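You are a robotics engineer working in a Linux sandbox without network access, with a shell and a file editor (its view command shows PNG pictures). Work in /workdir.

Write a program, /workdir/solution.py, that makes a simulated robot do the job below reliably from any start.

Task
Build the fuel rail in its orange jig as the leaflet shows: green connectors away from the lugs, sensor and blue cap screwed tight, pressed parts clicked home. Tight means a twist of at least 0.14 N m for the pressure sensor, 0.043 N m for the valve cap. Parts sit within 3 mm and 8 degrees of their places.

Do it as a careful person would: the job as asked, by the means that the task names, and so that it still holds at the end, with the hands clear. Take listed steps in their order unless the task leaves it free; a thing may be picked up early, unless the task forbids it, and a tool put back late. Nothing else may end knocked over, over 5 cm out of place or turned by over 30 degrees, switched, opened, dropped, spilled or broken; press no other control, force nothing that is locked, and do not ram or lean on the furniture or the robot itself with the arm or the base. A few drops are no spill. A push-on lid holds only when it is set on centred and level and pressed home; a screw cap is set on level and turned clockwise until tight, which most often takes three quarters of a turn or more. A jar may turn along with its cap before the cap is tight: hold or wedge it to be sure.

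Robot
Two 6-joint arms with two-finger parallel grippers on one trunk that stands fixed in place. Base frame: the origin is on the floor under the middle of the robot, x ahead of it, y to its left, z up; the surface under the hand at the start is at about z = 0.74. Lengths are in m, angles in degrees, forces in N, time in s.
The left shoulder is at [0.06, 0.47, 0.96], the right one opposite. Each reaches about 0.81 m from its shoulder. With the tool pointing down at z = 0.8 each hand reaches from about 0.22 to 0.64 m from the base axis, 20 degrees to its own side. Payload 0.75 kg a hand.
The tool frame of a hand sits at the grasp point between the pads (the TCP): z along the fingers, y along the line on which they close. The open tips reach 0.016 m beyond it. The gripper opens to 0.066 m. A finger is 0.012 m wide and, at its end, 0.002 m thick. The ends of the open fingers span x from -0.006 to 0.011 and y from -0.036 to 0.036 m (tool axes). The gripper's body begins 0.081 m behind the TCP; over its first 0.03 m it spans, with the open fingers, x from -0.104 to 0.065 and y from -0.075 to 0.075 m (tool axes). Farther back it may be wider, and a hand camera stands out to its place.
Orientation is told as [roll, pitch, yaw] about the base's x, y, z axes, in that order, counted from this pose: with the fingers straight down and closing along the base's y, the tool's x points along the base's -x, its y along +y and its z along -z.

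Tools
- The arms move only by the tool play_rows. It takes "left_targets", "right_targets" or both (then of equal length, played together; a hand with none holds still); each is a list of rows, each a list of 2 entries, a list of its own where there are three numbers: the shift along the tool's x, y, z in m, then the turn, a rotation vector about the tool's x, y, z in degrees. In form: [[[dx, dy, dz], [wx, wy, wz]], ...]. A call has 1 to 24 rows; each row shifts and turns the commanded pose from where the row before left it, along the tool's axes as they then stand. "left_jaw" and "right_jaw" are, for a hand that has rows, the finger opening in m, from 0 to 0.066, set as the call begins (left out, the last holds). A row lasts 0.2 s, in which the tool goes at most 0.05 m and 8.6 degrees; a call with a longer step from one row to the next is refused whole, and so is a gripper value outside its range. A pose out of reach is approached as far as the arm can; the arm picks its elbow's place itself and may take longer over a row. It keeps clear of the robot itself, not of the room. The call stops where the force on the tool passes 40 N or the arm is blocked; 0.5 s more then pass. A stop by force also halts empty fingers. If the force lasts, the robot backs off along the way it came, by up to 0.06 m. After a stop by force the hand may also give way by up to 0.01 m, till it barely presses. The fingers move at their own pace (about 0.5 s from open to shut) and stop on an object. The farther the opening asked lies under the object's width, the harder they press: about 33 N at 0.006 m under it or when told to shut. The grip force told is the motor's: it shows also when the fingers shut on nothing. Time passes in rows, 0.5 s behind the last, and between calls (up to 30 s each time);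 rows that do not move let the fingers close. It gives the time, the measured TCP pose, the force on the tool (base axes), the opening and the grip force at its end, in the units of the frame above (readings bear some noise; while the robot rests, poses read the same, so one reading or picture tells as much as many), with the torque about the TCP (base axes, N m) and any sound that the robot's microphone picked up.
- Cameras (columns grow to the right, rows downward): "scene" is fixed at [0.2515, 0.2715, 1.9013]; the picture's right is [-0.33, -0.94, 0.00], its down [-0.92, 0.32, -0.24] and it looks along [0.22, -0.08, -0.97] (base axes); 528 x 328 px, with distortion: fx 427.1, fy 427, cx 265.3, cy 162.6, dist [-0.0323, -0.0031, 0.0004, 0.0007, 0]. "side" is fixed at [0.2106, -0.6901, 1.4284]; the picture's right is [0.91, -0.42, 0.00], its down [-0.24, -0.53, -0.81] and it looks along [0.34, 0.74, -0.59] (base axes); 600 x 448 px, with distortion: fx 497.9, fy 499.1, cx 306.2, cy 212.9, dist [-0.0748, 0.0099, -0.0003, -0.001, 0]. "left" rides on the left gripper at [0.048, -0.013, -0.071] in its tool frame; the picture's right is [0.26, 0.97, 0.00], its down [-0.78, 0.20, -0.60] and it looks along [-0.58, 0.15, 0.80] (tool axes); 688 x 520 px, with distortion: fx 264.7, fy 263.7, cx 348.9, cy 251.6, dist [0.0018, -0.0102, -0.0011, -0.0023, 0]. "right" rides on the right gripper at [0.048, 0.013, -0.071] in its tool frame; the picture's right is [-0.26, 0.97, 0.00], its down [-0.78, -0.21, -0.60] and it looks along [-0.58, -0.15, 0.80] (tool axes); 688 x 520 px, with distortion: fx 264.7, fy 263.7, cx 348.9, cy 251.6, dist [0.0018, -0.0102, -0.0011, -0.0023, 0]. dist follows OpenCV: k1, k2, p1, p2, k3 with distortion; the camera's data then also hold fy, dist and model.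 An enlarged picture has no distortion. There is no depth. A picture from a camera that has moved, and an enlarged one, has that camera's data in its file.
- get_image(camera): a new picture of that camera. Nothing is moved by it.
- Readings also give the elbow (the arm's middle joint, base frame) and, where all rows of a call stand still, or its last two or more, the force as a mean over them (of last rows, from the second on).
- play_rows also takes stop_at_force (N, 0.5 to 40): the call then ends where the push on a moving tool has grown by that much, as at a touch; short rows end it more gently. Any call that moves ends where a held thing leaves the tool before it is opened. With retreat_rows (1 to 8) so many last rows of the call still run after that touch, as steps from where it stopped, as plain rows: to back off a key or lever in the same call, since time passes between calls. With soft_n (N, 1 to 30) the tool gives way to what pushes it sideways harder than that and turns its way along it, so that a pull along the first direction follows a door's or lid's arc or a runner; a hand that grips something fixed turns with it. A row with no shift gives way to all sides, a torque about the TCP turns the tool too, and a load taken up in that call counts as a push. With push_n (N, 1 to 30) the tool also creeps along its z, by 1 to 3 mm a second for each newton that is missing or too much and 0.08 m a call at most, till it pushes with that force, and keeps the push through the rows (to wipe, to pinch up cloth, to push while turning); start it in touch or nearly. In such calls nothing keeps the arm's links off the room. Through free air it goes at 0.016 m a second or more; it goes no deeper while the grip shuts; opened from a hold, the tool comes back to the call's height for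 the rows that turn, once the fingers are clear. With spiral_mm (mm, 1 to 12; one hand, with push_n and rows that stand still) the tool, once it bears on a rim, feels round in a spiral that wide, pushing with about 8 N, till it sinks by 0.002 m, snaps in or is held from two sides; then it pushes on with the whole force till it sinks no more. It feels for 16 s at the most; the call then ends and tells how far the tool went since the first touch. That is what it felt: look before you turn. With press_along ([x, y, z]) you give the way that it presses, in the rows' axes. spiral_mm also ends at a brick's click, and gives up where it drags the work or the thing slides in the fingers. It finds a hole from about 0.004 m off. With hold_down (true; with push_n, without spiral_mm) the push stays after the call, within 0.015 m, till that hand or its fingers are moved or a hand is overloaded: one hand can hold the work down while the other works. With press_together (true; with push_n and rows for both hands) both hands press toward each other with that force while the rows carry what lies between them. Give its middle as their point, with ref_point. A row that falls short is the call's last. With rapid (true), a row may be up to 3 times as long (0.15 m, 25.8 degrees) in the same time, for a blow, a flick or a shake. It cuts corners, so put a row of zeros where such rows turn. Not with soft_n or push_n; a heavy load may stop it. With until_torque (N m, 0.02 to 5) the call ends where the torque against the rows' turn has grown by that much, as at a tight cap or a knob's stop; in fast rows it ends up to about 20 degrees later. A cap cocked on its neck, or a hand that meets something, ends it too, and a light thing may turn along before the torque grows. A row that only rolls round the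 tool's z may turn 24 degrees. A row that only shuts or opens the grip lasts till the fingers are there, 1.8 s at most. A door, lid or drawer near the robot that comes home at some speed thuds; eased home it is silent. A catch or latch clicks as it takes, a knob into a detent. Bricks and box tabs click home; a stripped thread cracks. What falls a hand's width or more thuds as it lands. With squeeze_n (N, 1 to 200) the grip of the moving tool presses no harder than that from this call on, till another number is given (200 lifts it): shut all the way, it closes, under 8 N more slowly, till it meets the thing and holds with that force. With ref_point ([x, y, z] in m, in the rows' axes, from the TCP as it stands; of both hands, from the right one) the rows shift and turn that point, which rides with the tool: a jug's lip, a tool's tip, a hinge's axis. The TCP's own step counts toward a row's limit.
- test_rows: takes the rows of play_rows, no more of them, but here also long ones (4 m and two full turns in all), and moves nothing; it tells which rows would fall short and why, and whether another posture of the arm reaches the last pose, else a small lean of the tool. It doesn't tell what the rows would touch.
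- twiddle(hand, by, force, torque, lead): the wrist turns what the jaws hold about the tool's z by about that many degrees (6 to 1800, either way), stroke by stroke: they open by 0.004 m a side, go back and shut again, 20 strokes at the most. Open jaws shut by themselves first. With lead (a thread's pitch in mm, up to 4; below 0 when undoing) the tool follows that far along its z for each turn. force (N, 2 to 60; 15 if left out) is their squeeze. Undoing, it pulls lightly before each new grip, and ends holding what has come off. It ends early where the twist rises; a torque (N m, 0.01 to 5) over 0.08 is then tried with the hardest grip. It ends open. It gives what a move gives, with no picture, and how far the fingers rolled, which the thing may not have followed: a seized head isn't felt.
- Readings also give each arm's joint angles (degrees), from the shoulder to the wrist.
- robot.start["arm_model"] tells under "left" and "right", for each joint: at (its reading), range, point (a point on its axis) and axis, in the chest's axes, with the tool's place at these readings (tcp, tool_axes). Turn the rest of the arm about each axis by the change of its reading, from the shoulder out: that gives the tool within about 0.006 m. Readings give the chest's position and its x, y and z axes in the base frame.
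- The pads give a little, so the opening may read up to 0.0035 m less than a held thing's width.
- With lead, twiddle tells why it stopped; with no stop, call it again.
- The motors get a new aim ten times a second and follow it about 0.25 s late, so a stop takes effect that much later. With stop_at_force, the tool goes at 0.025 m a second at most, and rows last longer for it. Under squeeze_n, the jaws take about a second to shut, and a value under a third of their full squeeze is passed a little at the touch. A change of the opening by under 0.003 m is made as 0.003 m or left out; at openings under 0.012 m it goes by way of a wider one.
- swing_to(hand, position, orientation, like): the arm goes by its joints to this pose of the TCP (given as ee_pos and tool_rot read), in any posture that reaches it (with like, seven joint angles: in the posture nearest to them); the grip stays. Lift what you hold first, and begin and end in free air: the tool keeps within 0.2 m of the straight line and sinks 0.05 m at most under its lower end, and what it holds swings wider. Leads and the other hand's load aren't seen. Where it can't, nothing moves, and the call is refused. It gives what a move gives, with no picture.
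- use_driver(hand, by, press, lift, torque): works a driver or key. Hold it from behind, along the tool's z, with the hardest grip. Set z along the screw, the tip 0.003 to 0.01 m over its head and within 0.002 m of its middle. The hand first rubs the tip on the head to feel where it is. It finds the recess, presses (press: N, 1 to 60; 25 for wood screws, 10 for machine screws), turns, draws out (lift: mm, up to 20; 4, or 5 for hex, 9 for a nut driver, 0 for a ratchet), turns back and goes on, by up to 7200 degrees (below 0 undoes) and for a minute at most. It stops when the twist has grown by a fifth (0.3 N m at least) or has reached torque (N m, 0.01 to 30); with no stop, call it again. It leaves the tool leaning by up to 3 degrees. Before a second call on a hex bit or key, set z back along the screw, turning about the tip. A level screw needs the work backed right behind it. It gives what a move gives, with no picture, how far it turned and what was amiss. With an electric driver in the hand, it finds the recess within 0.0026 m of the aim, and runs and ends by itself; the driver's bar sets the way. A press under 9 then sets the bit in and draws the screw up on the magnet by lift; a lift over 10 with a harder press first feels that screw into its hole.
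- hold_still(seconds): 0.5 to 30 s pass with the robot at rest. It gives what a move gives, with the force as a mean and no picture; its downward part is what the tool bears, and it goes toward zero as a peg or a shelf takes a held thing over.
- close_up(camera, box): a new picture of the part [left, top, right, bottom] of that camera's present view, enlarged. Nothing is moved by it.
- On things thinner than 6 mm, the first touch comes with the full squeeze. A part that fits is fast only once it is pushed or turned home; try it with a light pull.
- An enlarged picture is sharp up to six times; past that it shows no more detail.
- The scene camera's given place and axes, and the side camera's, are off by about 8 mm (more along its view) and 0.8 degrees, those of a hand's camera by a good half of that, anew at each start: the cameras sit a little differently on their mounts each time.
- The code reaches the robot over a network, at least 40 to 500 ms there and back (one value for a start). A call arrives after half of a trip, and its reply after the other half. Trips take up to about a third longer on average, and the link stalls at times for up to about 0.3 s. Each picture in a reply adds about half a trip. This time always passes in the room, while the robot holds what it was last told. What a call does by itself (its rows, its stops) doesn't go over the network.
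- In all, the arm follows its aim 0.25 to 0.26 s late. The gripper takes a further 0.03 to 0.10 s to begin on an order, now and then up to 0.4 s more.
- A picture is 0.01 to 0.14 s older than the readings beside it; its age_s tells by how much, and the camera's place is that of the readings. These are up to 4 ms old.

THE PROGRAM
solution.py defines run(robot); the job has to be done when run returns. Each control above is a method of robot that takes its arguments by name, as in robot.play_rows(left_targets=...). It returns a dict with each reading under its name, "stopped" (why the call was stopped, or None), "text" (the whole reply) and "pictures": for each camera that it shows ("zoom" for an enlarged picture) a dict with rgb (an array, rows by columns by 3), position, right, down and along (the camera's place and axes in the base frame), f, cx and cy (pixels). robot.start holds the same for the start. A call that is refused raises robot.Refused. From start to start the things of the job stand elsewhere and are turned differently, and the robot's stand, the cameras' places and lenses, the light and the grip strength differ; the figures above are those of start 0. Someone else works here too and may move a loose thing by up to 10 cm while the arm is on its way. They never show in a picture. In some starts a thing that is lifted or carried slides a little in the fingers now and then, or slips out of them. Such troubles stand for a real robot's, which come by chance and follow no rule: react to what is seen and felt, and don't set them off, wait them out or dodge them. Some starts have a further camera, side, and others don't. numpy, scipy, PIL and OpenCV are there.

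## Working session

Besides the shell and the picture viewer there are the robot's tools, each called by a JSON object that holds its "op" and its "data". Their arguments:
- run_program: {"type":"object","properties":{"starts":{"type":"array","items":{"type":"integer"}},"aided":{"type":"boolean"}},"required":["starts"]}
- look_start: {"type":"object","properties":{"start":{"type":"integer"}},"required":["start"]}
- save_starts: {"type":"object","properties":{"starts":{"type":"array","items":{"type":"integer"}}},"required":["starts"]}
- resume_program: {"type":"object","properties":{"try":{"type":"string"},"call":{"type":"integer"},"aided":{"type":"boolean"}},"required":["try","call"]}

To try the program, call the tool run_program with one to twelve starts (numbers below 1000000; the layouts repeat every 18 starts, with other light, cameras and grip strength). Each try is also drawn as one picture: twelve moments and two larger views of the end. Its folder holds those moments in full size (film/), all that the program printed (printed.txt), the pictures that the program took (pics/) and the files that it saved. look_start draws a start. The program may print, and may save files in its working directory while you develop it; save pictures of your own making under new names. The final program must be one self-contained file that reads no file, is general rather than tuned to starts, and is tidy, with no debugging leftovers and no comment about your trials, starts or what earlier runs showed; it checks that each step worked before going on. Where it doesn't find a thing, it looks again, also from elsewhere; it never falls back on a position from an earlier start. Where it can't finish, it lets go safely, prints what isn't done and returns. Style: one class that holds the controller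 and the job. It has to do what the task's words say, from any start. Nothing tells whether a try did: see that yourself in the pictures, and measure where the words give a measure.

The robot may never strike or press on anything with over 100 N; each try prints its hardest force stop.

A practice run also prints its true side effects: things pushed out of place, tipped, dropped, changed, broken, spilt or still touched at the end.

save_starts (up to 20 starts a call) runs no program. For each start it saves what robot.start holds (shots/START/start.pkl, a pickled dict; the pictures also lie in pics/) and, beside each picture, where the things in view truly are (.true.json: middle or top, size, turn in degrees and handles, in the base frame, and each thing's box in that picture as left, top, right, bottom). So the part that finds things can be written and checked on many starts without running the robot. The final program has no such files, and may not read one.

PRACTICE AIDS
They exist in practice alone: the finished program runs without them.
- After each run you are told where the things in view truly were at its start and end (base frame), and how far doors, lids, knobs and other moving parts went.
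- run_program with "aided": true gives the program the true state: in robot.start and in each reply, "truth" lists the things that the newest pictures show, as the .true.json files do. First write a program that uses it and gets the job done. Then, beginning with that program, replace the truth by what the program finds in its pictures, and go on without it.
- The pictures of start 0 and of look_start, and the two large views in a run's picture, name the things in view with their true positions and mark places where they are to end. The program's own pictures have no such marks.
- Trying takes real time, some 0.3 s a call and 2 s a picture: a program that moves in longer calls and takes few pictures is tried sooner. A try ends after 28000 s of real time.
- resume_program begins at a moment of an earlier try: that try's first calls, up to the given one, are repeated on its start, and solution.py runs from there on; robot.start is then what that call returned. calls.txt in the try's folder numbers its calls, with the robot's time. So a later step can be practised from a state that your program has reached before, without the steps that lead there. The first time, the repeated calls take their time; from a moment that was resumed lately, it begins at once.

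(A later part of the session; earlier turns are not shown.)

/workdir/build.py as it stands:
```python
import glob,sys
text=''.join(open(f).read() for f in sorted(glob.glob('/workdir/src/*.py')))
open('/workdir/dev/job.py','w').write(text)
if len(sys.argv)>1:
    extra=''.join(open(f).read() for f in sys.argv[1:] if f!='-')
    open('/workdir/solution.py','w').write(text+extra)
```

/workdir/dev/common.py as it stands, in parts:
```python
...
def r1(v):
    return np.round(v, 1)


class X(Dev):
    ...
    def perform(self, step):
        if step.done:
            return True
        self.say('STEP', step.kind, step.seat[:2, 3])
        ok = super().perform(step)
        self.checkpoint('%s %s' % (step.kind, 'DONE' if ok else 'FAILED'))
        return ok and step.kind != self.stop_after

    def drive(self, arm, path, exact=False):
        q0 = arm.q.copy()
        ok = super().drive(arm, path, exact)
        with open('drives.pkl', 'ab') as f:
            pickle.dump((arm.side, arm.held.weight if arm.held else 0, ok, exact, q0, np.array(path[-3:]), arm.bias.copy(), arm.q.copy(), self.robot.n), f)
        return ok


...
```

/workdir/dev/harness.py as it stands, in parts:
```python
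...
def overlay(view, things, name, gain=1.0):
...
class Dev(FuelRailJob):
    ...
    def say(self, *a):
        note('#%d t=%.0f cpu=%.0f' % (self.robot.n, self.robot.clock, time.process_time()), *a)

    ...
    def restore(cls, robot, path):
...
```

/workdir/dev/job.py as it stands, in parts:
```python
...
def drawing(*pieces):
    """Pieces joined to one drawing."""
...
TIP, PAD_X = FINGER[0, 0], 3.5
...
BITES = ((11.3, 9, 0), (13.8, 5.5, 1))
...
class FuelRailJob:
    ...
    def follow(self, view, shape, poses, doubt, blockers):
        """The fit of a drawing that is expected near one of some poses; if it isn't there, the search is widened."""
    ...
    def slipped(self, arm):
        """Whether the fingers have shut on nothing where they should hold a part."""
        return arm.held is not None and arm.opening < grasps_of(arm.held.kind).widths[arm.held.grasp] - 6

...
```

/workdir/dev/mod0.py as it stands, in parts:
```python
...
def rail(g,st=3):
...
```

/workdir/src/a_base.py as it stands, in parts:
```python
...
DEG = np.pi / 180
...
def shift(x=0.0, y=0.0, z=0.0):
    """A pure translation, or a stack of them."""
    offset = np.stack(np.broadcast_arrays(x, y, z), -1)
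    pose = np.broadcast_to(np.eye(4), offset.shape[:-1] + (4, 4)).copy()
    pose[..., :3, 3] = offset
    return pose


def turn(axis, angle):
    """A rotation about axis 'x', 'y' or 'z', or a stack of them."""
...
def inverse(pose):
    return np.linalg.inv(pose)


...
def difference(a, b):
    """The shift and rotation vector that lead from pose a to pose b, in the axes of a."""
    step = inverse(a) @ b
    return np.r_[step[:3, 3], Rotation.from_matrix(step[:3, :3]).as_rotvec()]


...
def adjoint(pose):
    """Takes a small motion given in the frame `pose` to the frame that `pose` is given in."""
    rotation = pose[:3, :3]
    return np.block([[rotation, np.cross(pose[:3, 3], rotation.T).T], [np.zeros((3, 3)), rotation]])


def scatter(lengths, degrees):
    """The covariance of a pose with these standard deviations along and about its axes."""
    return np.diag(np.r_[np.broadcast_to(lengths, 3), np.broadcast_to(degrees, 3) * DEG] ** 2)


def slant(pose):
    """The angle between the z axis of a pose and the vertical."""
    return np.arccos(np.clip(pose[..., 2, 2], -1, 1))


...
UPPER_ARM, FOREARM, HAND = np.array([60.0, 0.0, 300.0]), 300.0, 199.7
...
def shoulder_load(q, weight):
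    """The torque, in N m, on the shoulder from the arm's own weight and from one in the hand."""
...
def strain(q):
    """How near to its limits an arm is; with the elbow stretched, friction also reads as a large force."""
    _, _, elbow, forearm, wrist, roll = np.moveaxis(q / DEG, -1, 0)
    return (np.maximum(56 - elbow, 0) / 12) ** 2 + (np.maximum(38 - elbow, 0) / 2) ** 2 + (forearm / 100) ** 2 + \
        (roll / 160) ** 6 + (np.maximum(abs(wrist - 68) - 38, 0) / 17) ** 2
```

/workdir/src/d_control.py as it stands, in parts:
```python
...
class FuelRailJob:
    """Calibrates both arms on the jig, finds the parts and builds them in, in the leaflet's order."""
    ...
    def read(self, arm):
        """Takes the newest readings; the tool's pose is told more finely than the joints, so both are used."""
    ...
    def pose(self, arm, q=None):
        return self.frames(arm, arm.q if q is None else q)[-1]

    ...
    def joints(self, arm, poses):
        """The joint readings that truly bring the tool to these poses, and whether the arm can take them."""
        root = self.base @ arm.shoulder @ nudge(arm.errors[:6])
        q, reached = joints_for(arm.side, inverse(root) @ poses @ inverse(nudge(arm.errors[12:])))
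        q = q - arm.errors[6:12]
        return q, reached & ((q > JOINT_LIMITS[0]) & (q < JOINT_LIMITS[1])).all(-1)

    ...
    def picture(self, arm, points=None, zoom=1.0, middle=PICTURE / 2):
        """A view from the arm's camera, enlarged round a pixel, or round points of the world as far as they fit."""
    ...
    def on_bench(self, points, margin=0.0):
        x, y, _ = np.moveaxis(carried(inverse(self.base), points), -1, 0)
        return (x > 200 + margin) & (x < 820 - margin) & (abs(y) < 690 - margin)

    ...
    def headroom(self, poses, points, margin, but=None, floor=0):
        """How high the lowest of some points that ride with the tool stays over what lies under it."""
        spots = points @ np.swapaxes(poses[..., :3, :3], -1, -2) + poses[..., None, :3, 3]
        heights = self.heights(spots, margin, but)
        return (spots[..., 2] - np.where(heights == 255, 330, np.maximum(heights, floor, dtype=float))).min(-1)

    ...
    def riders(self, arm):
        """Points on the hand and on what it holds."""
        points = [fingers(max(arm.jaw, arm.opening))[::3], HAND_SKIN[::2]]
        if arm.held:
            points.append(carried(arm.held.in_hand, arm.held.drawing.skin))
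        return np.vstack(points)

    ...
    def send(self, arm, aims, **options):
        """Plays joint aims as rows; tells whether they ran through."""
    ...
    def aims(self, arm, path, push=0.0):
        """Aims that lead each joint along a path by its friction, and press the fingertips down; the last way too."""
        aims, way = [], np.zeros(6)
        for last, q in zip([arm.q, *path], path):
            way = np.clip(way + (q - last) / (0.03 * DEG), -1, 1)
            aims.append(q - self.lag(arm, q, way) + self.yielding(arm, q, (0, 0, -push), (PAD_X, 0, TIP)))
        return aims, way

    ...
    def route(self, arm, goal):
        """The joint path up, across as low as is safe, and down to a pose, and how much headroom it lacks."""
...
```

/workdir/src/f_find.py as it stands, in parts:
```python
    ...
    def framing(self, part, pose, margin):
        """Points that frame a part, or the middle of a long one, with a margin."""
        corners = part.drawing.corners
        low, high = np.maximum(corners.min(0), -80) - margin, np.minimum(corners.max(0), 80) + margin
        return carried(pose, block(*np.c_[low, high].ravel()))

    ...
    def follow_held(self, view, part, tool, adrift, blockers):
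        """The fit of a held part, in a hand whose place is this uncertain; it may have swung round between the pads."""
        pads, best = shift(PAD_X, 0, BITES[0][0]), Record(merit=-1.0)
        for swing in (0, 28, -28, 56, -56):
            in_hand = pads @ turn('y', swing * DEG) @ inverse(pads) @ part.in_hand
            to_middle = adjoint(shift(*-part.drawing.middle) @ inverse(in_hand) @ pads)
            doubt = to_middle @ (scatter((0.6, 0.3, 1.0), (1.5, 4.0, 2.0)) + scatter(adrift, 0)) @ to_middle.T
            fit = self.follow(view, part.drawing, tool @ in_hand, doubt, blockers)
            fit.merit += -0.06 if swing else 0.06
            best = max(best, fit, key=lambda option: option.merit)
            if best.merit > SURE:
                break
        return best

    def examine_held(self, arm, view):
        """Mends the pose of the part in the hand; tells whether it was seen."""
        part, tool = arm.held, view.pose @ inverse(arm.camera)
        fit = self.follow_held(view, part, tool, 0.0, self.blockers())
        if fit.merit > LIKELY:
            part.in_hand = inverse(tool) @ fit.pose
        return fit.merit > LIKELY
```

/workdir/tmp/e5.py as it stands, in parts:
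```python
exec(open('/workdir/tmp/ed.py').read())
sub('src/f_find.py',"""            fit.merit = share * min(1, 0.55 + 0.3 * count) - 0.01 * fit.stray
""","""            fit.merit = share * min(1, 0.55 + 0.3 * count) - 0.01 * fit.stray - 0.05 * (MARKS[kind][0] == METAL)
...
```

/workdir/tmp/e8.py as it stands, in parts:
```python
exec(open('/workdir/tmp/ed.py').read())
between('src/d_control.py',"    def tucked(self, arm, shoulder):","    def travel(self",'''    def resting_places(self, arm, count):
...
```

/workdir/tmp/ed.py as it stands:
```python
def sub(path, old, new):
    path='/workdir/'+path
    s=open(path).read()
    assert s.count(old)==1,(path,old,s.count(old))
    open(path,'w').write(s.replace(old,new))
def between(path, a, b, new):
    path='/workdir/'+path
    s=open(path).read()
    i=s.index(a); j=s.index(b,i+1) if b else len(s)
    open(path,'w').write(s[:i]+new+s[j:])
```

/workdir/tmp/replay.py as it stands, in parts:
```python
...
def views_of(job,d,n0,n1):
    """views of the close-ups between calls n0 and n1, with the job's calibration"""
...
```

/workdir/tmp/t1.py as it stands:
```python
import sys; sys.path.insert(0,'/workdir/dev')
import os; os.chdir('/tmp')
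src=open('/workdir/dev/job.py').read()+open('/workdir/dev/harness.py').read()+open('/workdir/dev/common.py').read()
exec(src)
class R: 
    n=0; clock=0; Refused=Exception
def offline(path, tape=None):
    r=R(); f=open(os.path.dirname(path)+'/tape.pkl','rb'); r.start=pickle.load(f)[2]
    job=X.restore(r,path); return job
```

View /tmp/m.png

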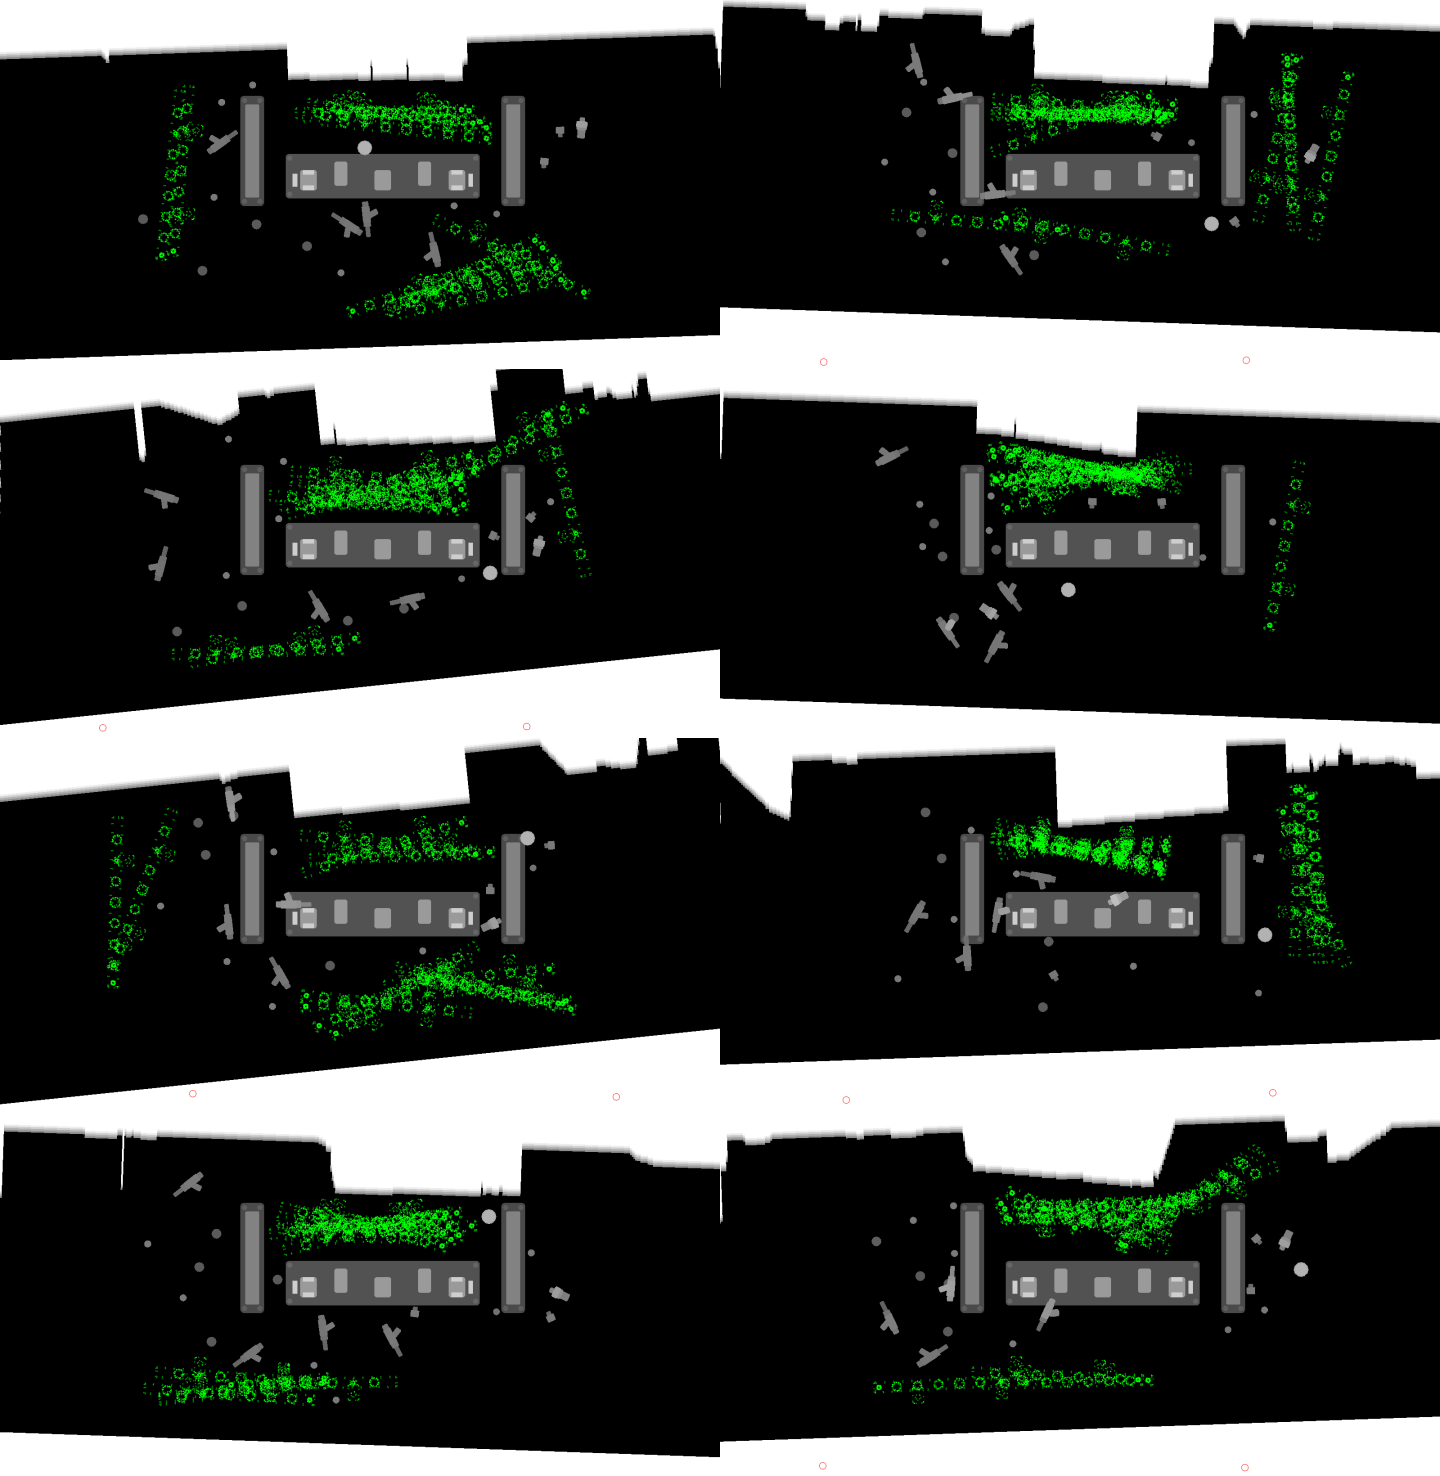

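```bash
cd /workdir; cat tmp/replay.py; grep -n "def search" -A32 src/c_vision.py; grep -n "def refine" -A48 src/c_vision.py; grep -n "def agreement" -A22 src/c_vision.py
```

```text
exec(open('/workdir/tmp/t1.py').read())
class Replay:
    Refused=KeyError
    def __init__(self,d):
        self.f=open(d+'/tape.pkl','rb'); self.start=pickle.load(self.f)[2]; self.n=0; self.clock=0
    def __getattr__(self,name):
        def go(**k):
            nm,kk,r=pickle.load(self.f); assert nm==name,(nm,name,self.n)
            self.n+=1; self.clock=r.get('clock',0)
            r['pictures']={c:{**p,'rgb':cv2.imdecode(p['rgb'],1)} for c,p in r['pictures'].items()}
            return r
        return go
def views_of(job,d,n0,n1):
    """views of the close-ups between calls n0 and n1, with the job's calibration"""
    f=open(d+'/tape.pkl','rb'); pickle.load(f); out=[]
    for n in range(1,n1+1):
        nm,k,r=pickle.load(f)
        if nm!='close_up':
            job.reading=r
            if n>n0-3:
                for a in job.arms: job.read(a)
        elif n>n0:
            shot=r['pictures']['zoom']; shot['rgb']=cv2.imdecode(shot['rgb'],1)
            v=job.view_of(job.arms[k['camera']=='right'],shot); v.n=n; out.append(v)
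    return out
147:def search(view, shape, pose, doubt, rng, blockers=()):
148-    """Finds a drawing that may lie many pixels off, by breeding the poses whose outline comes nearest to edges."""
149-    rows = edges(view, shape, pose, blockers)
150-    rows = rows[rows[:, 12] != rows[:, 13]]
151-    rows = rows[::max(1, len(rows) // 150)]
152-    if len(rows) < 20:
153-        return pose
154-    if not hasattr(view, 'distances'):
155-        view.distances = edge_distances(view.tones)
156-    pixels, across, _ = trace(view, rows, pose)
157-    root = adjoint(shift(*shape.middle)) @ np.linalg.cholesky(doubt)
158-    slopes = np.stack([project(view, carried(inverse(view.pose) @ pose @ nudge(1e-3 * step), rows[:, :3])) - pixels
159-                       for step in root.T]) * 1e3
160-    reach = max(np.sqrt((slopes ** 2).sum((0, 2)).mean()), 4.0)
161-    bins, last = direction_bins(across), np.array(view.masked.shape[::-1]) - 1
162-    trials = rng.normal(size=(2000, 6))
163-    for cap in np.geomspace(min(reach, 25), 3, 3 + int(2 * np.log2(reach / 3))):
164-        at = np.clip(pixels + np.tensordot(trials, slopes, 1) + 0.5, 0, last).astype(int)
165-        cost = np.minimum(view.distances[bins, at[..., 1], at[..., 0]], cap).mean(1) / cap
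166-        best = trials[np.argsort(cost + 0.002 * (trials ** 2).sum(1))[:40]]
167-        trials = np.vstack([best, best[rng.integers(0, 20, 500)] +
168-                            0.6 * rng.multivariate_normal(np.zeros(6), np.cov(best.T), 500)])
169-    return pose @ nudge(root @ trials[0])
170-
171-
172-def plan_view(view, image, height, corner, size, cell):
173-    """A picture redrawn from above as if all of it lay at one height, and which cells it shows."""
174-    x, y = np.meshgrid(corner[0] + cell * np.arange(size[0]), corner[1] + cell * np.arange(size[1]))
175-    points = carried(inverse(view.pose), np.stack([x, y, np.full(x.shape, height)], -1))
176-    pixels, shown = in_sight(view, points)
177-    return cv2.remap(image, pixels.astype(np.float32), None, cv2.INTER_LINEAR), shown
178-
179-
108:def refine(views, shape, pose, doubt, widths=(3, 2, 1.5, 1, 1), blockers=(), expected=None):
109-    """Moves a drawing onto its edges in the views; `doubt` is the covariance of the expected pose at its middle."""
110-    expected = pose if expected is None else expected
111-    to_middle = adjoint(shift(*-shape.middle))
112-    belief = to_middle.T @ np.linalg.inv(doubt) @ to_middle
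113-    seen, evidence, support = [], np.zeros((6, 6)), [np.zeros(1)]
114-    for k, width in enumerate(widths):
115-        if k % 3 == 0:
116-            seen = [(view, edges(view, shape, pose, blockers)) for view in views]
117-            seen = [(view, rows) for view, rows in seen if len(rows) > 5]
118-        evidence, pull, support = np.zeros((6, 6)), belief @ difference(pose, expected), [np.zeros(1)]
119-        for view, rows in seen:
120-            pixels, across, slopes = trace(view, rows, pose)
121-            offsets, sure = misses(view, rows, pixels, across, width)
122-            weighted = slopes.T * sure / (2 * width) ** 2
123-            evidence += weighted @ slopes
124-            pull += weighted @ offsets
125-            support.append(sure[rows[:, 12] != rows[:, 13]])
126-        pose = pose @ nudge(np.linalg.solve(evidence + belief, pull))
127-    support, stray = np.concatenate(support), difference(pose, expected)
128-    return Record(pose=pose, score=support.mean(), count=len(support), evidence=evidence,
129-                  stray=np.sqrt(stray @ belief @ stray))
130-
131-
132-def edge_distances(tones):
133-    """For eight directions, each pixel's distance to the nearest edge that is crossed in that direction."""
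134-    gx, gy = cv2.Sobel(tones, -1, 1, 0), cv2.Sobel(tones, -1, 0, 1)
135-    best = ((gx * gx + gy * gy) * np.float32([1, 0.4, 0.4])).argmax(2)[..., None]
136-    gx, gy = np.take_along_axis(gx, best, 2)[..., 0], np.take_along_axis(gy, best, 2)[..., 0]
137-    lines = cv2.Canny((gx * 1000).astype(np.int16), (gy * 1000).astype(np.int16), 110, 180, L2gradient=True) > 0
138-    direction = np.arctan2(gy, gx) * 8 / np.pi
139-    return np.float16([np.minimum(cv2.distanceTransform(np.uint8(~(lines & (abs((direction - k + 4) % 8 - 4) < 0.9))),
140-                                                        cv2.DIST_L2, 3), 99) for k in range(8)])
141-
142-
143-def direction_bins(across):
144-    return np.round(np.arctan2(across[:, 1], across[:, 0]) * 8 / np.pi).astype(int) % 8
145-
146-
147-def search(view, shape, pose, doubt, rng, blockers=()):
148-    """Finds a drawing that may lie many pixels off, by breeding the poses whose outline comes nearest to edges."""
149-    rows = edges(view, shape, pose, blockers)
150-    rows = rows[rows[:, 12] != rows[:, 13]]
151-    rows = rows[::max(1, len(rows) // 150)]
152-    if len(rows) < 20:
153-        return pose
154-    if not hasattr(view, 'distances'):
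155-        view.distances = edge_distances(view.tones)
156-    pixels, across, _ = trace(view, rows, pose)
271:def agreement(views, shape, pose, blockers):
272-    """The share of a drawing's outline that the views bear out, and how many whole views of it they amount to."""
273-    shares, weights = [0.0], [1e-6]
274-    for view in views:
275-        rows = edges(view, shape, pose, blockers)
276-        rows = rows[rows[:, 12] != rows[:, 13]]
277-        if len(rows) > 10:
278-            pixels, across, _ = trace(view, rows, pose)
279-            column, row = pixels.round().astype(int).T
280-            near = np.clip(2.5 - view.distances[direction_bins(across), row, column], 0, 1)
281-            shares.append((misses(view, rows, pixels, across, 1.0)[1] * (0.3 + 0.7 * near)).mean())
282-            weights.append(showing(view, shape, pose))
283-    return np.average(shares, weights=weights), sum(weights)
284-
285-
286-def showing(view, shape, pose):
287-    """How much of a drawing is in a view."""
288-    return in_sight(view, carried(inverse(view.pose) @ pose, shape.corners))[1].mean()
```

```bash
cd /workdir; cat > tmp/swing1.py <<'E'
exec(open('/workdir/tmp/replay.py').read())
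pads=shift(PAD_X,0,BITES[0][0])
ims=[]
for run,st,pick,pic,side in (('047_start26',108,141,149,0),('047_start29',108,114,122,0),('047_start22',110,114,122,1),('047_start25',111,115,123,1),('047_start31',155,159,168,1)):
    d='/workdir/runs/'+run
    job=offline(d+'/state%04d.pkl'%st); arm=job.arms[side]; rail=job.parts[0]
    job.lenses={name: Record(focal=shot['f'], centre=np.array([shot['cx'], shot['cy']])) for name, shot in job.reading['pictures'].items()}
    views_of(job,d,pick-1,pick); in_hand=inverse(job.pose(arm))@rail.pose
    v=views_of(job,d,pic-1,pic)[0]; tool=v.pose@inverse(arm.camera); rail.pose=None
    res=[]
    for swing in range(-48,49,8):
        ih=pads@turn('y',swing*DEG)@inverse(pads)@in_hand
        to_middle = adjoint(shift(*-rail.drawing.middle) @ inverse(ih) @ pads)
        doubt = to_middle @ (scatter((0.6, 0.3, 1.0), (1.5, 3.0, 2.0))) @ to_middle.T
        fit=FuelRailJob.follow(job,v,rail.drawing,tool@ih,doubt,[])
        res.append((fit.merit,swing,fit.pose))
    m,s,p=max(res,key=lambda r:r[0])
    dd=difference(pads,inverse(tool)@p@inverse(in_hand)@pads)
    print(run,'closing axis in rail',r1(inverse(in_hand)[:3,1]*10)/10,'lean vec',r1(inverse(in_hand)[:3,2]*10)/10,'best %.2f at %d'%(m,s),'moved',r1(dd[:3]),r1(dd[3:]/DEG),[ '%.2f'%r[0] for r in res])
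    ims.append(overlay(v,[(rail.drawing,p)],None))
cv2.imwrite('/tmp/m.png',np.hstack(ims[:2]))
E
python3 tmp/swing1.py
```

```text
047_start26 closing axis in rail [-0.87  0.49  0.  ] lean vec [ 0.31  0.56 -0.77] best 0.69 at 8 moved [3.9 1.5 4.1] [ 9.3 13.8  8.5] ['0.20', '0.22', '0.23', '0.24', '0.24', '0.28', '0.31', '0.69', '0.52', '0.57', '0.32', '0.31', '0.29']
047_start29 closing axis in rail [-0.87  0.5  -0.  ] lean vec [ 0.32  0.55 -0.77] best 0.69 at 8 moved [ 0.9 -0.1  2.1] [10.8 20.1  7.5] ['0.20', '0.16', '0.20', '0.18', '0.25', '0.30', '0.46', '0.69', '0.45', '0.47', '0.47', '0.25', '0.24']
047_start22 closing axis in rail [-0.87 -0.5  -0.  ] lean vec [-0.17  0.3  -0.94] best 0.68 at 32 moved [-0.4 -0.8  1. ] [-6.6 19.5 -9.7] ['0.24', '0.22', '0.31', '0.22', '0.27', '0.27', '0.37', '0.37', '0.46', '0.53', '0.68', '0.28', '0.35']
047_start25 closing axis in rail [-0.86 -0.5   0.  ] lean vec [-0.25  0.43 -0.87] best 0.69 at -8 moved [-0.4 -0.1 -0. ] [-1.2 -4.9 -1.2] ['0.29', '0.27', '0.26', '0.47', '0.68', '0.69', '0.69', '0.67', '0.66', '0.40', '0.19', '0.14', '0.20']
047_start31 closing axis in rail [ 0.71  0.71 -0.  ] lean vec [ 0.4  -0.41 -0.82] best 0.69 at 8 moved [-0.3 -0.4  0.2] [-0.5  6.4 -0.4] ['0.26', '0.27', '0.28', '0.26', '0.39', '0.61', '0.69', '0.69', '0.68', '0.64', '0.32', '0.35', '0.37']
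```

View /tmp/m.png

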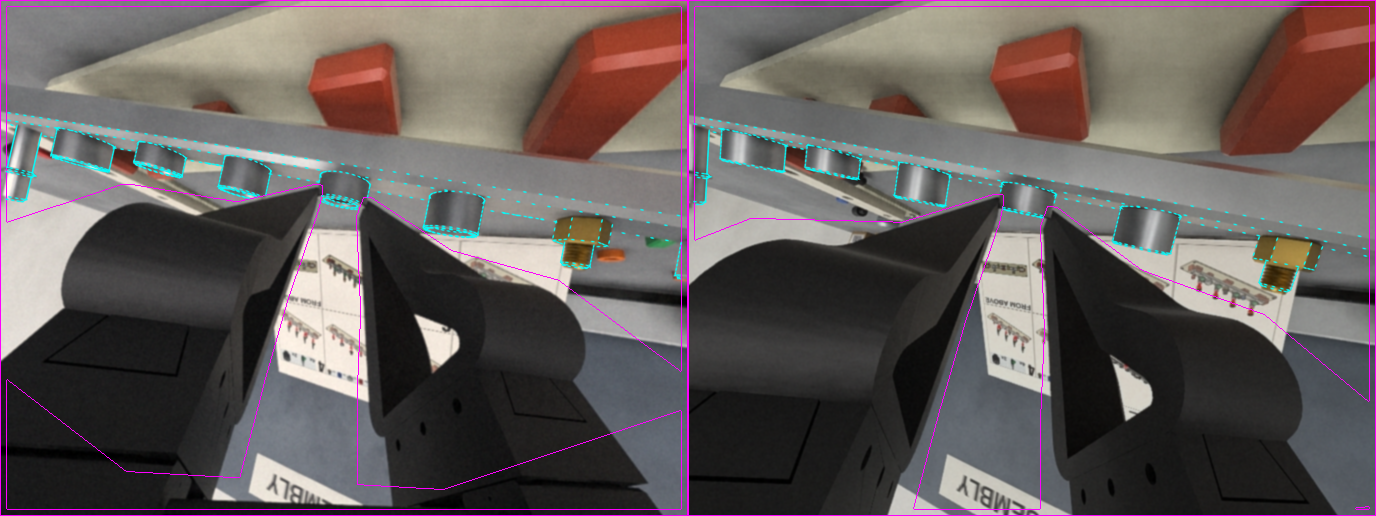

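```bash
cd /workdir; python3 - <<'E'
exec(open('/workdir/tmp/ed.py').read())
sub('src/f_find.py',"for swing in (0, 28, -28, 56, -56):","for swing in np.outer(np.arange(0, 57, 8 if part.kind == 'rail' else 28), (1, -1)).ravel()[1:]:")
E
cat > dev/exp43.py <<'E'


class Y(X):
    def look(self, arm, tag):
        part = arm.held
        before = part.in_hand
        pads = shift(PAD_X, 0, BITES[0][0])
        ok = self.examine_held(arm, self.picture(arm, self.framing(part, self.pose(arm) @ before, 8), 1.0))
        d = difference(pads, part.in_hand @ inverse(before) @ pads)
        self.say('LOOK', tag, ok, r1(d[:3]), r1(d[3:] / DEG), 'open %.1f' % arm.opening, 'grip', self.reading[arm.name + '_finger_force'], 'roll %.0f' % (slant(self.pose(arm) @ part.in_hand) / DEG))

    def tuck(self, arm, most):
        n = 60000
        waist, elbow, yaw, roll = self.rng.uniform((20, 40, -180, -most), (80, 115, 180, most), (n, 4)).T * DEG
        wrists = self.pose(arm, np.c_[waist, np.full(n, self.q2), elbow, np.zeros((n, 3))]) @ shift(z=-HAND)
        poses = turn('z', yaw) @ turn('x', roll) @ inverse(arm.held.in_hand)
        poses[:, :3, 3] = wrists[:, :3, 3] + HAND * poses[:, :3, 2]
        q, usable = self.joints(arm, poses)
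        loads = shoulder_load(q, arm.held.weight)
        usable &= (poses[:, 2, 3] > 40) & (poses[:, 2, 3] < 180)
        for end in (-190, 190):
            usable &= self.on_bench((poses @ arm.held.in_hand @ shift(x=end))[:, :3, 3], -20)
        costs = 6 * loads + abs(q - arm.q) @ (0.5, 0, 0, 0.3, 0, 0.5) + strain(q) / 4
        rows = np.flatnonzero(usable)[np.argsort(costs[usable])[:3000]]
        rows = rows[self.headroom(poses[rows], self.riders(arm)[::2], 20) > 12]
        return next((poses[k] for k in rows[:40] if self.route(arm, poses[k])[1] < 8), None)

    def relieve(self, arm):
        self.look(arm, 'picked')
        self.drive(arm, self.route(arm, self.pose(arm, np.r_[max(arm.q[0], 56 * DEG), arm.q[1:]]))[0])
        self.look(arm, 'swung')
        self.q2 = arm.q[1]
        for most in (1, 10, 18, 26, 34, 42):
            pose = self.tuck(arm, most)
            if pose is None or self.slipped(arm):
                self.say('no tuck', most)
                continue
            self.drive(arm, self.route(arm, pose)[0])
            self.look(arm, 'tuck %d' % most)
            q = arm.q.copy()
            path = [q + np.array([0, -k, k * 0.6, 0, k * 0.4, 0]) * DEG for k in (1, 2, 3, 4, 4, 4)]
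            self.send(arm, self.aims(arm, path)[0])
            self.say('RAISE load %.2f' % shoulder_load(q, 4.0), (q / DEG).round(), 'by %.1f' % ((q[1] - arm.q[1]) / DEG))
            self.send(arm, self.aims(arm, path[2::-1] + [q, q])[0])
        self.look(arm, 'end')
        raise SystemError


def trial(robot):
    d = os.path.basename(os.getcwd()).split('_')[1]
    n = {'start26': 108, 'start29': 108, 'start19': 110}[d]
    job = Y.restore(robot, '/workdir/runs/047_%s/state%04d.pkl' % (d, n))
    for arm in job.arms:
        job.read(arm)
    job.perform(job.steps[0])
E
python3 build.py dev/harness.py dev/common.py dev/exp43.py
```

```text
(no output)
```

{"op": "resume_program", "data": {"try": "047_start29", "call": 108}}

```text
start 29: the program ran to its end; ended at 333 s after 38 calls; force stops 0; side effects: rail tube is still touched; picture: runs/048_start29/film.png
truly, at the start (base frame, m): fuel rail middle [0.602, 0.027, 0.769], turned -84.0 degrees; cushion ring middle [0.596, 0.443, 0.745], turned -53.0 degrees; nozzle cap middle [0.482, 0.544, 0.749], turned -52.0 degrees; cushion ring middle [0.683, 0.382, 0.745], turned 48.0 degrees; nozzle cap middle [0.602, 0.292, 0.749], turned -56.0 degrees; cushion ring middle [0.35, 0.167, 0.745], turned 157.0 degrees; nozzle cap middle [0.259, 0.295, 0.749], turned -12.0 degrees; cushion ring middle [0.667, 0.46, 0.745], turned 8.0 degrees; nozzle cap middle [0.359, 0.396, 0.749], turned 179.0 degrees; fuel injector middle [0.495, 0.248, 0.756], turned 0.0 degrees; fuel injector middle [0.329, 0.287, 0.748], turned 119.0 degrees; fuel injector middle [0.446, 0.402, 0.748], turned 94.0 degrees; fuel injector middle [0.711, 0.377, 0.754], turned -10.0 degrees; pressure sensor middle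 [0.441, -0.191, 0.752], turned 38.0 degrees; pulse damper middle [0.633, -0.272, 0.756], turned -61.0 degrees; mounting bush middle [0.52, -0.189, 0.749], turned -1.0 degrees
truly, at the end (base frame, m): fuel rail middle [0.404, 0.368, 0.83], turned 44.0 degrees; cushion ring middle [0.596, 0.443, 0.745], turned -53.0 degrees; nozzle cap middle [0.482, 0.544, 0.749], turned -52.0 degrees; cushion ring middle [0.683, 0.382, 0.745], turned 48.0 degrees; nozzle cap middle [0.602, 0.292, 0.749], turned -56.0 degrees; cushion ring middle [0.35, 0.167, 0.745], turned 157.0 degrees; nozzle cap middle [0.259, 0.295, 0.749], turned -12.0 degrees; cushion ring middle [0.667, 0.46, 0.745], turned 8.0 degrees; nozzle cap middle [0.359, 0.396, 0.749], turned 179.0 degrees; fuel injector middle [0.495, 0.248, 0.756], turned 0.0 degrees; fuel injector middle [0.329, 0.287, 0.748], turned 119.0 degrees; fuel injector middle [0.446, 0.402, 0.748], turned 94.0 degrees; fuel injector middle [0.711, 0.377, 0.754], turned -10.0 degrees; pressure sensor middle [0.441, -0.191, 0.752], turned 38.0 degrees; pulse damper middle [0.633, -0.272, 0.756], turned -61.0 degrees; mounting bush middle [0.52, -0.189, 0.749], turned -1.0 degrees
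EXCEPTION m
    if not self.travel(arm, above @ seat @ inverse(part.in_hand)):
           ~~~~~~~~~~~^^^^^^^^^^^^^^^^^^^^^^^^^^^^^^^^^^^^^^^^^^^
  File "solution.py", line 1235, in travel
    self.relieve(arm)
    ~~~~~~~~~~~~^^^^^
  File "solution.py", line 2527, in relieve
    raise SystemError
SystemError
```

{"op": "resume_program", "data": {"try": "047_start19", "call": 110}}

```text
start 19: the program ran to its end; ended at 294 s after 37 calls; force stops 0; side effects: rail tube is still touched; picture: runs/049_start19/film.png
truly, at the start (base frame, m): fuel rail middle [0.61, -0.099, 0.769], turned -85.0 degrees; cushion ring middle [0.706, 0.337, 0.745], turned 21.0 degrees; nozzle cap middle [0.316, 0.298, 0.749], turned 48.0 degrees; cushion ring middle [0.346, 0.007, 0.745], turned -109.0 degrees; nozzle cap middle [0.442, 0.09, 0.749], turned 139.0 degrees; cushion ring middle [0.473, 0.275, 0.745], turned -174.0 degrees; nozzle cap middle [0.379, 0.223, 0.749], turned -84.0 degrees; cushion ring middle [0.601, 0.365, 0.745], turned -126.0 degrees; nozzle cap middle [0.578, 0.132, 0.749], turned 121.0 degrees; fuel injector middle [0.669, 0.139, 0.748], turned 49.0 degrees; fuel injector middle [0.652, 0.227, 0.751], turned 93.0 degrees; fuel injector middle [0.463, 0.396, 0.748], turned 53.0 degrees; fuel injector middle [0.615, 0.357, 0.756], turned -25.0 degrees; pressure sensor middle [0.456, -0.051, 0.755], turned 135.0 degrees; pulse damper middle [0.386, -0.077, 0.756], turned 119.0 degrees; mounting bush middle [0.468, -0.105, 0.757], turned -45.0 degrees
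truly, at the end (base frame, m): fuel rail middle [0.28, -0.329, 0.81], turned 87.0 degrees; cushion ring middle [0.706, 0.337, 0.745], turned 21.0 degrees; nozzle cap middle [0.316, 0.298, 0.749], turned 48.0 degrees; cushion ring middle [0.346, 0.007, 0.745], turned -109.0 degrees; nozzle cap middle [0.442, 0.09, 0.749], turned 139.0 degrees; cushion ring middle [0.473, 0.275, 0.745], turned -174.0 degrees; nozzle cap middle [0.379, 0.223, 0.749], turned -84.0 degrees; cushion ring middle [0.601, 0.365, 0.745], turned -126.0 degrees; nozzle cap middle [0.578, 0.132, 0.749], turned 121.0 degrees; fuel injector middle [0.669, 0.139, 0.748], turned 49.0 degrees; fuel injector middle [0.652, 0.227, 0.751], turned 93.0 degrees; fuel injector middle [0.463, 0.396, 0.748], turned 53.0 degrees; fuel injector middle [0.615, 0.357, 0.756], turned -25.0 degrees; pressure sensor middle [0.456, -0.051, 0.755], turned 135.0 degrees; pulse damper middle [0.386, -0.077, 0.756], turned 119.0 degrees; mounting bush middle [0.468, -0.105, 0.757], turned -45.0 degrees
EXCEPTION m
    if not self.travel(arm, above @ seat @ inverse(part.in_hand)):
           ~~~~~~~~~~~^^^^^^^^^^^^^^^^^^^^^^^^^^^^^^^^^^^^^^^^^^^
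  File "solution.py", line 1235, in travel
    self.relieve(arm)
    ~~~~~~~~~~~~^^^^^
  File "solution.py", line 2527, in relieve
    raise SystemError
SystemError
```

```bash
cd /workdir; for d in runs/048* runs/049*; do echo == $d; grep -E "LOOK|RAISE|close_on|no tuck|stopped|Error" $d/log.txt | cut -c1-200; done
```

```text
== runs/048_start29
#115 t=259 cpu=11   close_on left w 22.0 end 0 lean 40 open 21.5 [2.1 1.6] q [ 45.  59.  56. -28.  28.  35.]
#117 t=261 cpu=11 LOOK picked True [ 0.6 -0.   0.1] [-0.1  0.2 -0.2] open 21.5 grip 33.2 roll 0
#119 t=265 cpu=12 LOOK swung True [0.  0.  0.1] [ 0.   0.1 -0. ] open 21.5 grip 33.0 roll 0
#123 t=281 cpu=13 LOOK tuck 1 True [ 0.  -0.1  0. ] [ 0.6 -1.9  0. ] open 21.5 grip 33.4 roll 2
#124 t=284 cpu=13 RAISE load 9.46 [ 53.  59.  48.  -9. 109. 165.] by 3.9
#127 t=290 cpu=14 LOOK tuck 10 True [ 0.1  0.  -0.2] [ 0.1 -0.9  0.3] open 21.5 grip 33.7 roll 11
#128 t=293 cpu=14 RAISE load 9.25 [ 48.  59.  51. -10. 113. 158.] by 3.8
#131 t=298 cpu=15 LOOK tuck 18 True [-0. -0. -0.] [0.  0.1 0. ] open 21.5 grip 32.8 roll 17
#132 t=301 cpu=15 RAISE load 9.04 [ 50.  59.  56. -11. 115. 154.] by 3.9
#135 t=306 cpu=15 LOOK tuck 26 True [ 0.  0. -0.] [0.  0.1 0.1] open 21.5 grip 33.0 roll 23
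#136 t=309 cpu=15 RAISE load 8.83 [ 43.  59.  61. -17. 115. 147.] by 4.0
#139 t=315 cpu=16 LOOK tuck 34 True [ 0. -0. -0.] [-0.   0.1  0. ] open 21.5 grip 32.8 roll 30
#140 t=318 cpu=16 RAISE load 8.57 [ 23.  59.  65.  -9. 119. 153.] by 3.8
#143 t=324 cpu=20 LOOK tuck 42 True [ 0.7 -0.4  3.4] [10.6 39.8  7.5] open 20.7 grip 33.1 roll 19
#144 t=330 cpu=20 RAISE load 8.66 [ 33.  59.  64. -32. 122. 131.] by 4.0
#146 t=332 cpu=20 LOOK end True [0.  0.1 0. ] [ 0.1 -0.  -0. ] open 20.7 grip 33.7 roll 19
    raise SystemError
SystemError
== runs/049_start19
#116 t=229 cpu=11   close_on right w 22.0 end 0 lean 35 open 21.6 [-0.2  1. ] q [35. 53. 67.  1. 26. -4.]
#118 t=231 cpu=11 LOOK picked True [ 0.2 -0.   0.2] [ 0.1 -0.1  0.2] open 21.6 grip 32.6 roll 0
#120 t=236 cpu=12 LOOK swung True [ 0. -0.  0.] [-0.1  0.  -0. ] open 21.6 grip 32.3 roll 0
#124 t=250 cpu=12 LOOK tuck 1 True [ 0. -0.  0.] [ 0.   0.1 -0. ] open 21.6 grip 32.5 roll 0
#125 t=252 cpu=12 RAISE load 8.98 [ 53.  53.  63.  -9.  98. 165.] by 3.8
#128 t=259 cpu=13 LOOK tuck 10 True [ 0. -0.  0.] [0.  0.1 0.1] open 21.6 grip 31.9 roll 9
#129 t=261 cpu=13 RAISE load 8.73 [ 27.  53.  66.  -8. 104. 162.] by 3.7
#132 t=266 cpu=14 LOOK tuck 18 True [-0.  0. -0.] [ 0.  -0.1 -0.1] open 21.6 grip 31.7 roll 16
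#133 t=269 cpu=14 RAISE load 8.47 [ 41.  53.  70.  -1. 107. 167.] by 3.8
#136 t=274 cpu=14 LOOK tuck 26 True [-0.   0.1 -0. ] [ 0.  0. -0.] open 21.6 grip 32.0 roll 25
#137 t=277 cpu=14 RAISE load 8.08 [ 24.  53.  77.  -5. 108. 160.] by 4.0
#140 t=282 cpu=15 LOOK tuck 34 True [ 0.   0.  -0.1] [-0. -0. -0.] open 21.6 grip 32.2 roll 31
#141 t=284 cpu=15 RAISE load 7.72 [ 36.  53.  83.   2. 107. 164.] by 3.9
#144 t=289 cpu=15 LOOK tuck 42 True [-0. -0. -0.] [-0. -0. -0.] open 21.6 grip 32.0 roll 42
#145 t=292 cpu=15 RAISE load 7.48 [ 25.  53.  86.   9. 114. 164.] by 3.8
#147 t=293 cpu=16 LOOK end True [ 0.  -0.  -0.1] [-0.1  0.  -0. ] open 21.6 grip 31.7 roll 42
    raise SystemError
SystemError
```

```bash
cd /workdir; python3 - <<'E'
s=open('/workdir/dev/exp43.py').read()
s=s.replace("def tuck(self, arm, most):","def tuck(self, arm, most, wanted):").replace("costs = 6 * loads +","costs = 30 * abs(loads - wanted) +")
s=s.replace("for most in (1, 10, 18, 26, 34, 42):","for wanted in (10.6, 10.4, 10.2, 10.0, 9.8, 9.6, 9.4):\n            most = 1")
s=s.replace("self.tuck(arm, most)","self.tuck(arm, most, wanted)").replace("            self.look(arm, 'tuck %d' % most)\n","")
s=s.replace("self.rng.uniform((20, 40,","self.rng.uniform((45, 40,")
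s=s.replace("""'by %.1f' % ((q[1] - arm.q[1]) / DEG))""","""'by %.1f' % ((q[1] - arm.q[1]) / DEG), 'end load %.2f' % shoulder_load(arm.q, 4.0), self.reading[arm.name + '_wrist_force'])""")
open('/workdir/dev/exp44.py','w').write(s)
E
python3 build.py dev/harness.py dev/common.py dev/exp44.py
```

```text
(no output)
```

{"op": "resume_program", "data": {"try": "047_start29", "call": 108}}

```text
start 29: the program ran to its end; ended at 326 s after 37 calls; force stops 4, the hardest at 40 N; side effects: rail tube is still touched; picture: runs/050_start29/film.png
truly, at the start (base frame, m): fuel rail middle [0.602, 0.027, 0.769], turned -84.0 degrees; cushion ring middle [0.596, 0.443, 0.745], turned -53.0 degrees; nozzle cap middle [0.482, 0.544, 0.749], turned -52.0 degrees; cushion ring middle [0.683, 0.382, 0.745], turned 48.0 degrees; nozzle cap middle [0.602, 0.292, 0.749], turned -56.0 degrees; cushion ring middle [0.35, 0.167, 0.745], turned 157.0 degrees; nozzle cap middle [0.259, 0.295, 0.749], turned -12.0 degrees; cushion ring middle [0.667, 0.46, 0.745], turned 8.0 degrees; nozzle cap middle [0.359, 0.396, 0.749], turned 179.0 degrees; fuel injector middle [0.495, 0.248, 0.756], turned 0.0 degrees; fuel injector middle [0.329, 0.287, 0.748], turned 119.0 degrees; fuel injector middle [0.446, 0.402, 0.748], turned 94.0 degrees; fuel injector middle [0.711, 0.377, 0.754], turned -10.0 degrees; pressure sensor middle [0.441, -0.191, 0.752], turned 38.0 degrees; pulse damper middle [0.633, -0.272, 0.756], turned -61.0 degrees; mounting bush middle [0.52, -0.189, 0.749], turned -1.0 degrees
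truly, at the end (base frame, m): fuel rail middle [0.347, 0.145, 0.811], turned 60.0 degrees; cushion ring middle [0.596, 0.443, 0.745], turned -53.0 degrees; nozzle cap middle [0.482, 0.544, 0.749], turned -52.0 degrees; cushion ring middle [0.683, 0.382, 0.745], turned 48.0 degrees; nozzle cap middle [0.602, 0.292, 0.749], turned -56.0 degrees; cushion ring middle [0.35, 0.167, 0.745], turned 157.0 degrees; nozzle cap middle [0.259, 0.295, 0.749], turned -12.0 degrees; cushion ring middle [0.667, 0.46, 0.745], turned 8.0 degrees; nozzle cap middle [0.359, 0.396, 0.749], turned 179.0 degrees; fuel injector middle [0.495, 0.248, 0.756], turned 0.0 degrees; fuel injector middle [0.329, 0.287, 0.748], turned 119.0 degrees; fuel injector middle [0.446, 0.402, 0.748], turned 94.0 degrees; fuel injector middle [0.711, 0.377, 0.754], turned -10.0 degrees; pressure sensor middle [0.441, -0.191, 0.752], turned 38.0 degrees; pulse damper middle [0.633, -0.272, 0.756], turned -61.0 degrees; mounting bush middle [0.52, -0.189, 0.749], turned -1.0 degrees
EXCEPTION m
    if not self.travel(arm, above @ seat @ inverse(part.in_hand)):
           ~~~~~~~~~~~^^^^^^^^^^^^^^^^^^^^^^^^^^^^^^^^^^^^^^^^^^^
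  File "solution.py", line 1235, in travel
    self.relieve(arm)
    ~~~~~~~~~~~~^^^^^
  File "solution.py", line 2527, in relieve
    raise SystemError
SystemError
```

{"op": "resume_program", "data": {"try": "047_start19", "call": 110}}

```text
start 19: the program ran to its end; ended at 288 s after 36 calls; force stops 4, the hardest at 40 N; side effects: rail tube is still touched; picture: runs/051_start19/film.png
truly, at the start (base frame, m): fuel rail middle [0.61, -0.099, 0.769], turned -85.0 degrees; cushion ring middle [0.706, 0.337, 0.745], turned 21.0 degrees; nozzle cap middle [0.316, 0.298, 0.749], turned 48.0 degrees; cushion ring middle [0.346, 0.007, 0.745], turned -109.0 degrees; nozzle cap middle [0.442, 0.09, 0.749], turned 139.0 degrees; cushion ring middle [0.473, 0.275, 0.745], turned -174.0 degrees; nozzle cap middle [0.379, 0.223, 0.749], turned -84.0 degrees; cushion ring middle [0.601, 0.365, 0.745], turned -126.0 degrees; nozzle cap middle [0.578, 0.132, 0.749], turned 121.0 degrees; fuel injector middle [0.669, 0.139, 0.748], turned 49.0 degrees; fuel injector middle [0.652, 0.227, 0.751], turned 93.0 degrees; fuel injector middle [0.463, 0.396, 0.748], turned 53.0 degrees; fuel injector middle [0.615, 0.357, 0.756], turned -25.0 degrees; pressure sensor middle [0.456, -0.051, 0.755], turned 135.0 degrees; pulse damper middle [0.386, -0.077, 0.756], turned 119.0 degrees; mounting bush middle [0.468, -0.105, 0.757], turned -45.0 degrees
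truly, at the end (base frame, m): fuel rail middle [0.416, -0.137, 0.807], turned 172.0 degrees; cushion ring middle [0.706, 0.337, 0.745], turned 21.0 degrees; nozzle cap middle [0.316, 0.298, 0.749], turned 48.0 degrees; cushion ring middle [0.346, 0.007, 0.745], turned -109.0 degrees; nozzle cap middle [0.442, 0.09, 0.749], turned 139.0 degrees; cushion ring middle [0.473, 0.275, 0.745], turned -174.0 degrees; nozzle cap middle [0.379, 0.223, 0.749], turned -84.0 degrees; cushion ring middle [0.601, 0.365, 0.745], turned -126.0 degrees; nozzle cap middle [0.578, 0.132, 0.749], turned 121.0 degrees; fuel injector middle [0.669, 0.139, 0.748], turned 49.0 degrees; fuel injector middle [0.652, 0.227, 0.751], turned 93.0 degrees; fuel injector middle [0.463, 0.396, 0.748], turned 53.0 degrees; fuel injector middle [0.615, 0.357, 0.756], turned -25.0 degrees; pressure sensor middle [0.456, -0.051, 0.755], turned 135.0 degrees; pulse damper middle [0.386, -0.077, 0.756], turned 119.0 degrees; mounting bush middle [0.468, -0.105, 0.757], turned -45.0 degrees
EXCEPTION m
    if not self.travel(arm, above @ seat @ inverse(part.in_hand)):
           ~~~~~~~~~~~^^^^^^^^^^^^^^^^^^^^^^^^^^^^^^^^^^^^^^^^^^^
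  File "solution.py", line 1235, in travel
    self.relieve(arm)
    ~~~~~~~~~~~~^^^^^
  File "solution.py", line 2527, in relieve
    raise SystemError
SystemError
```

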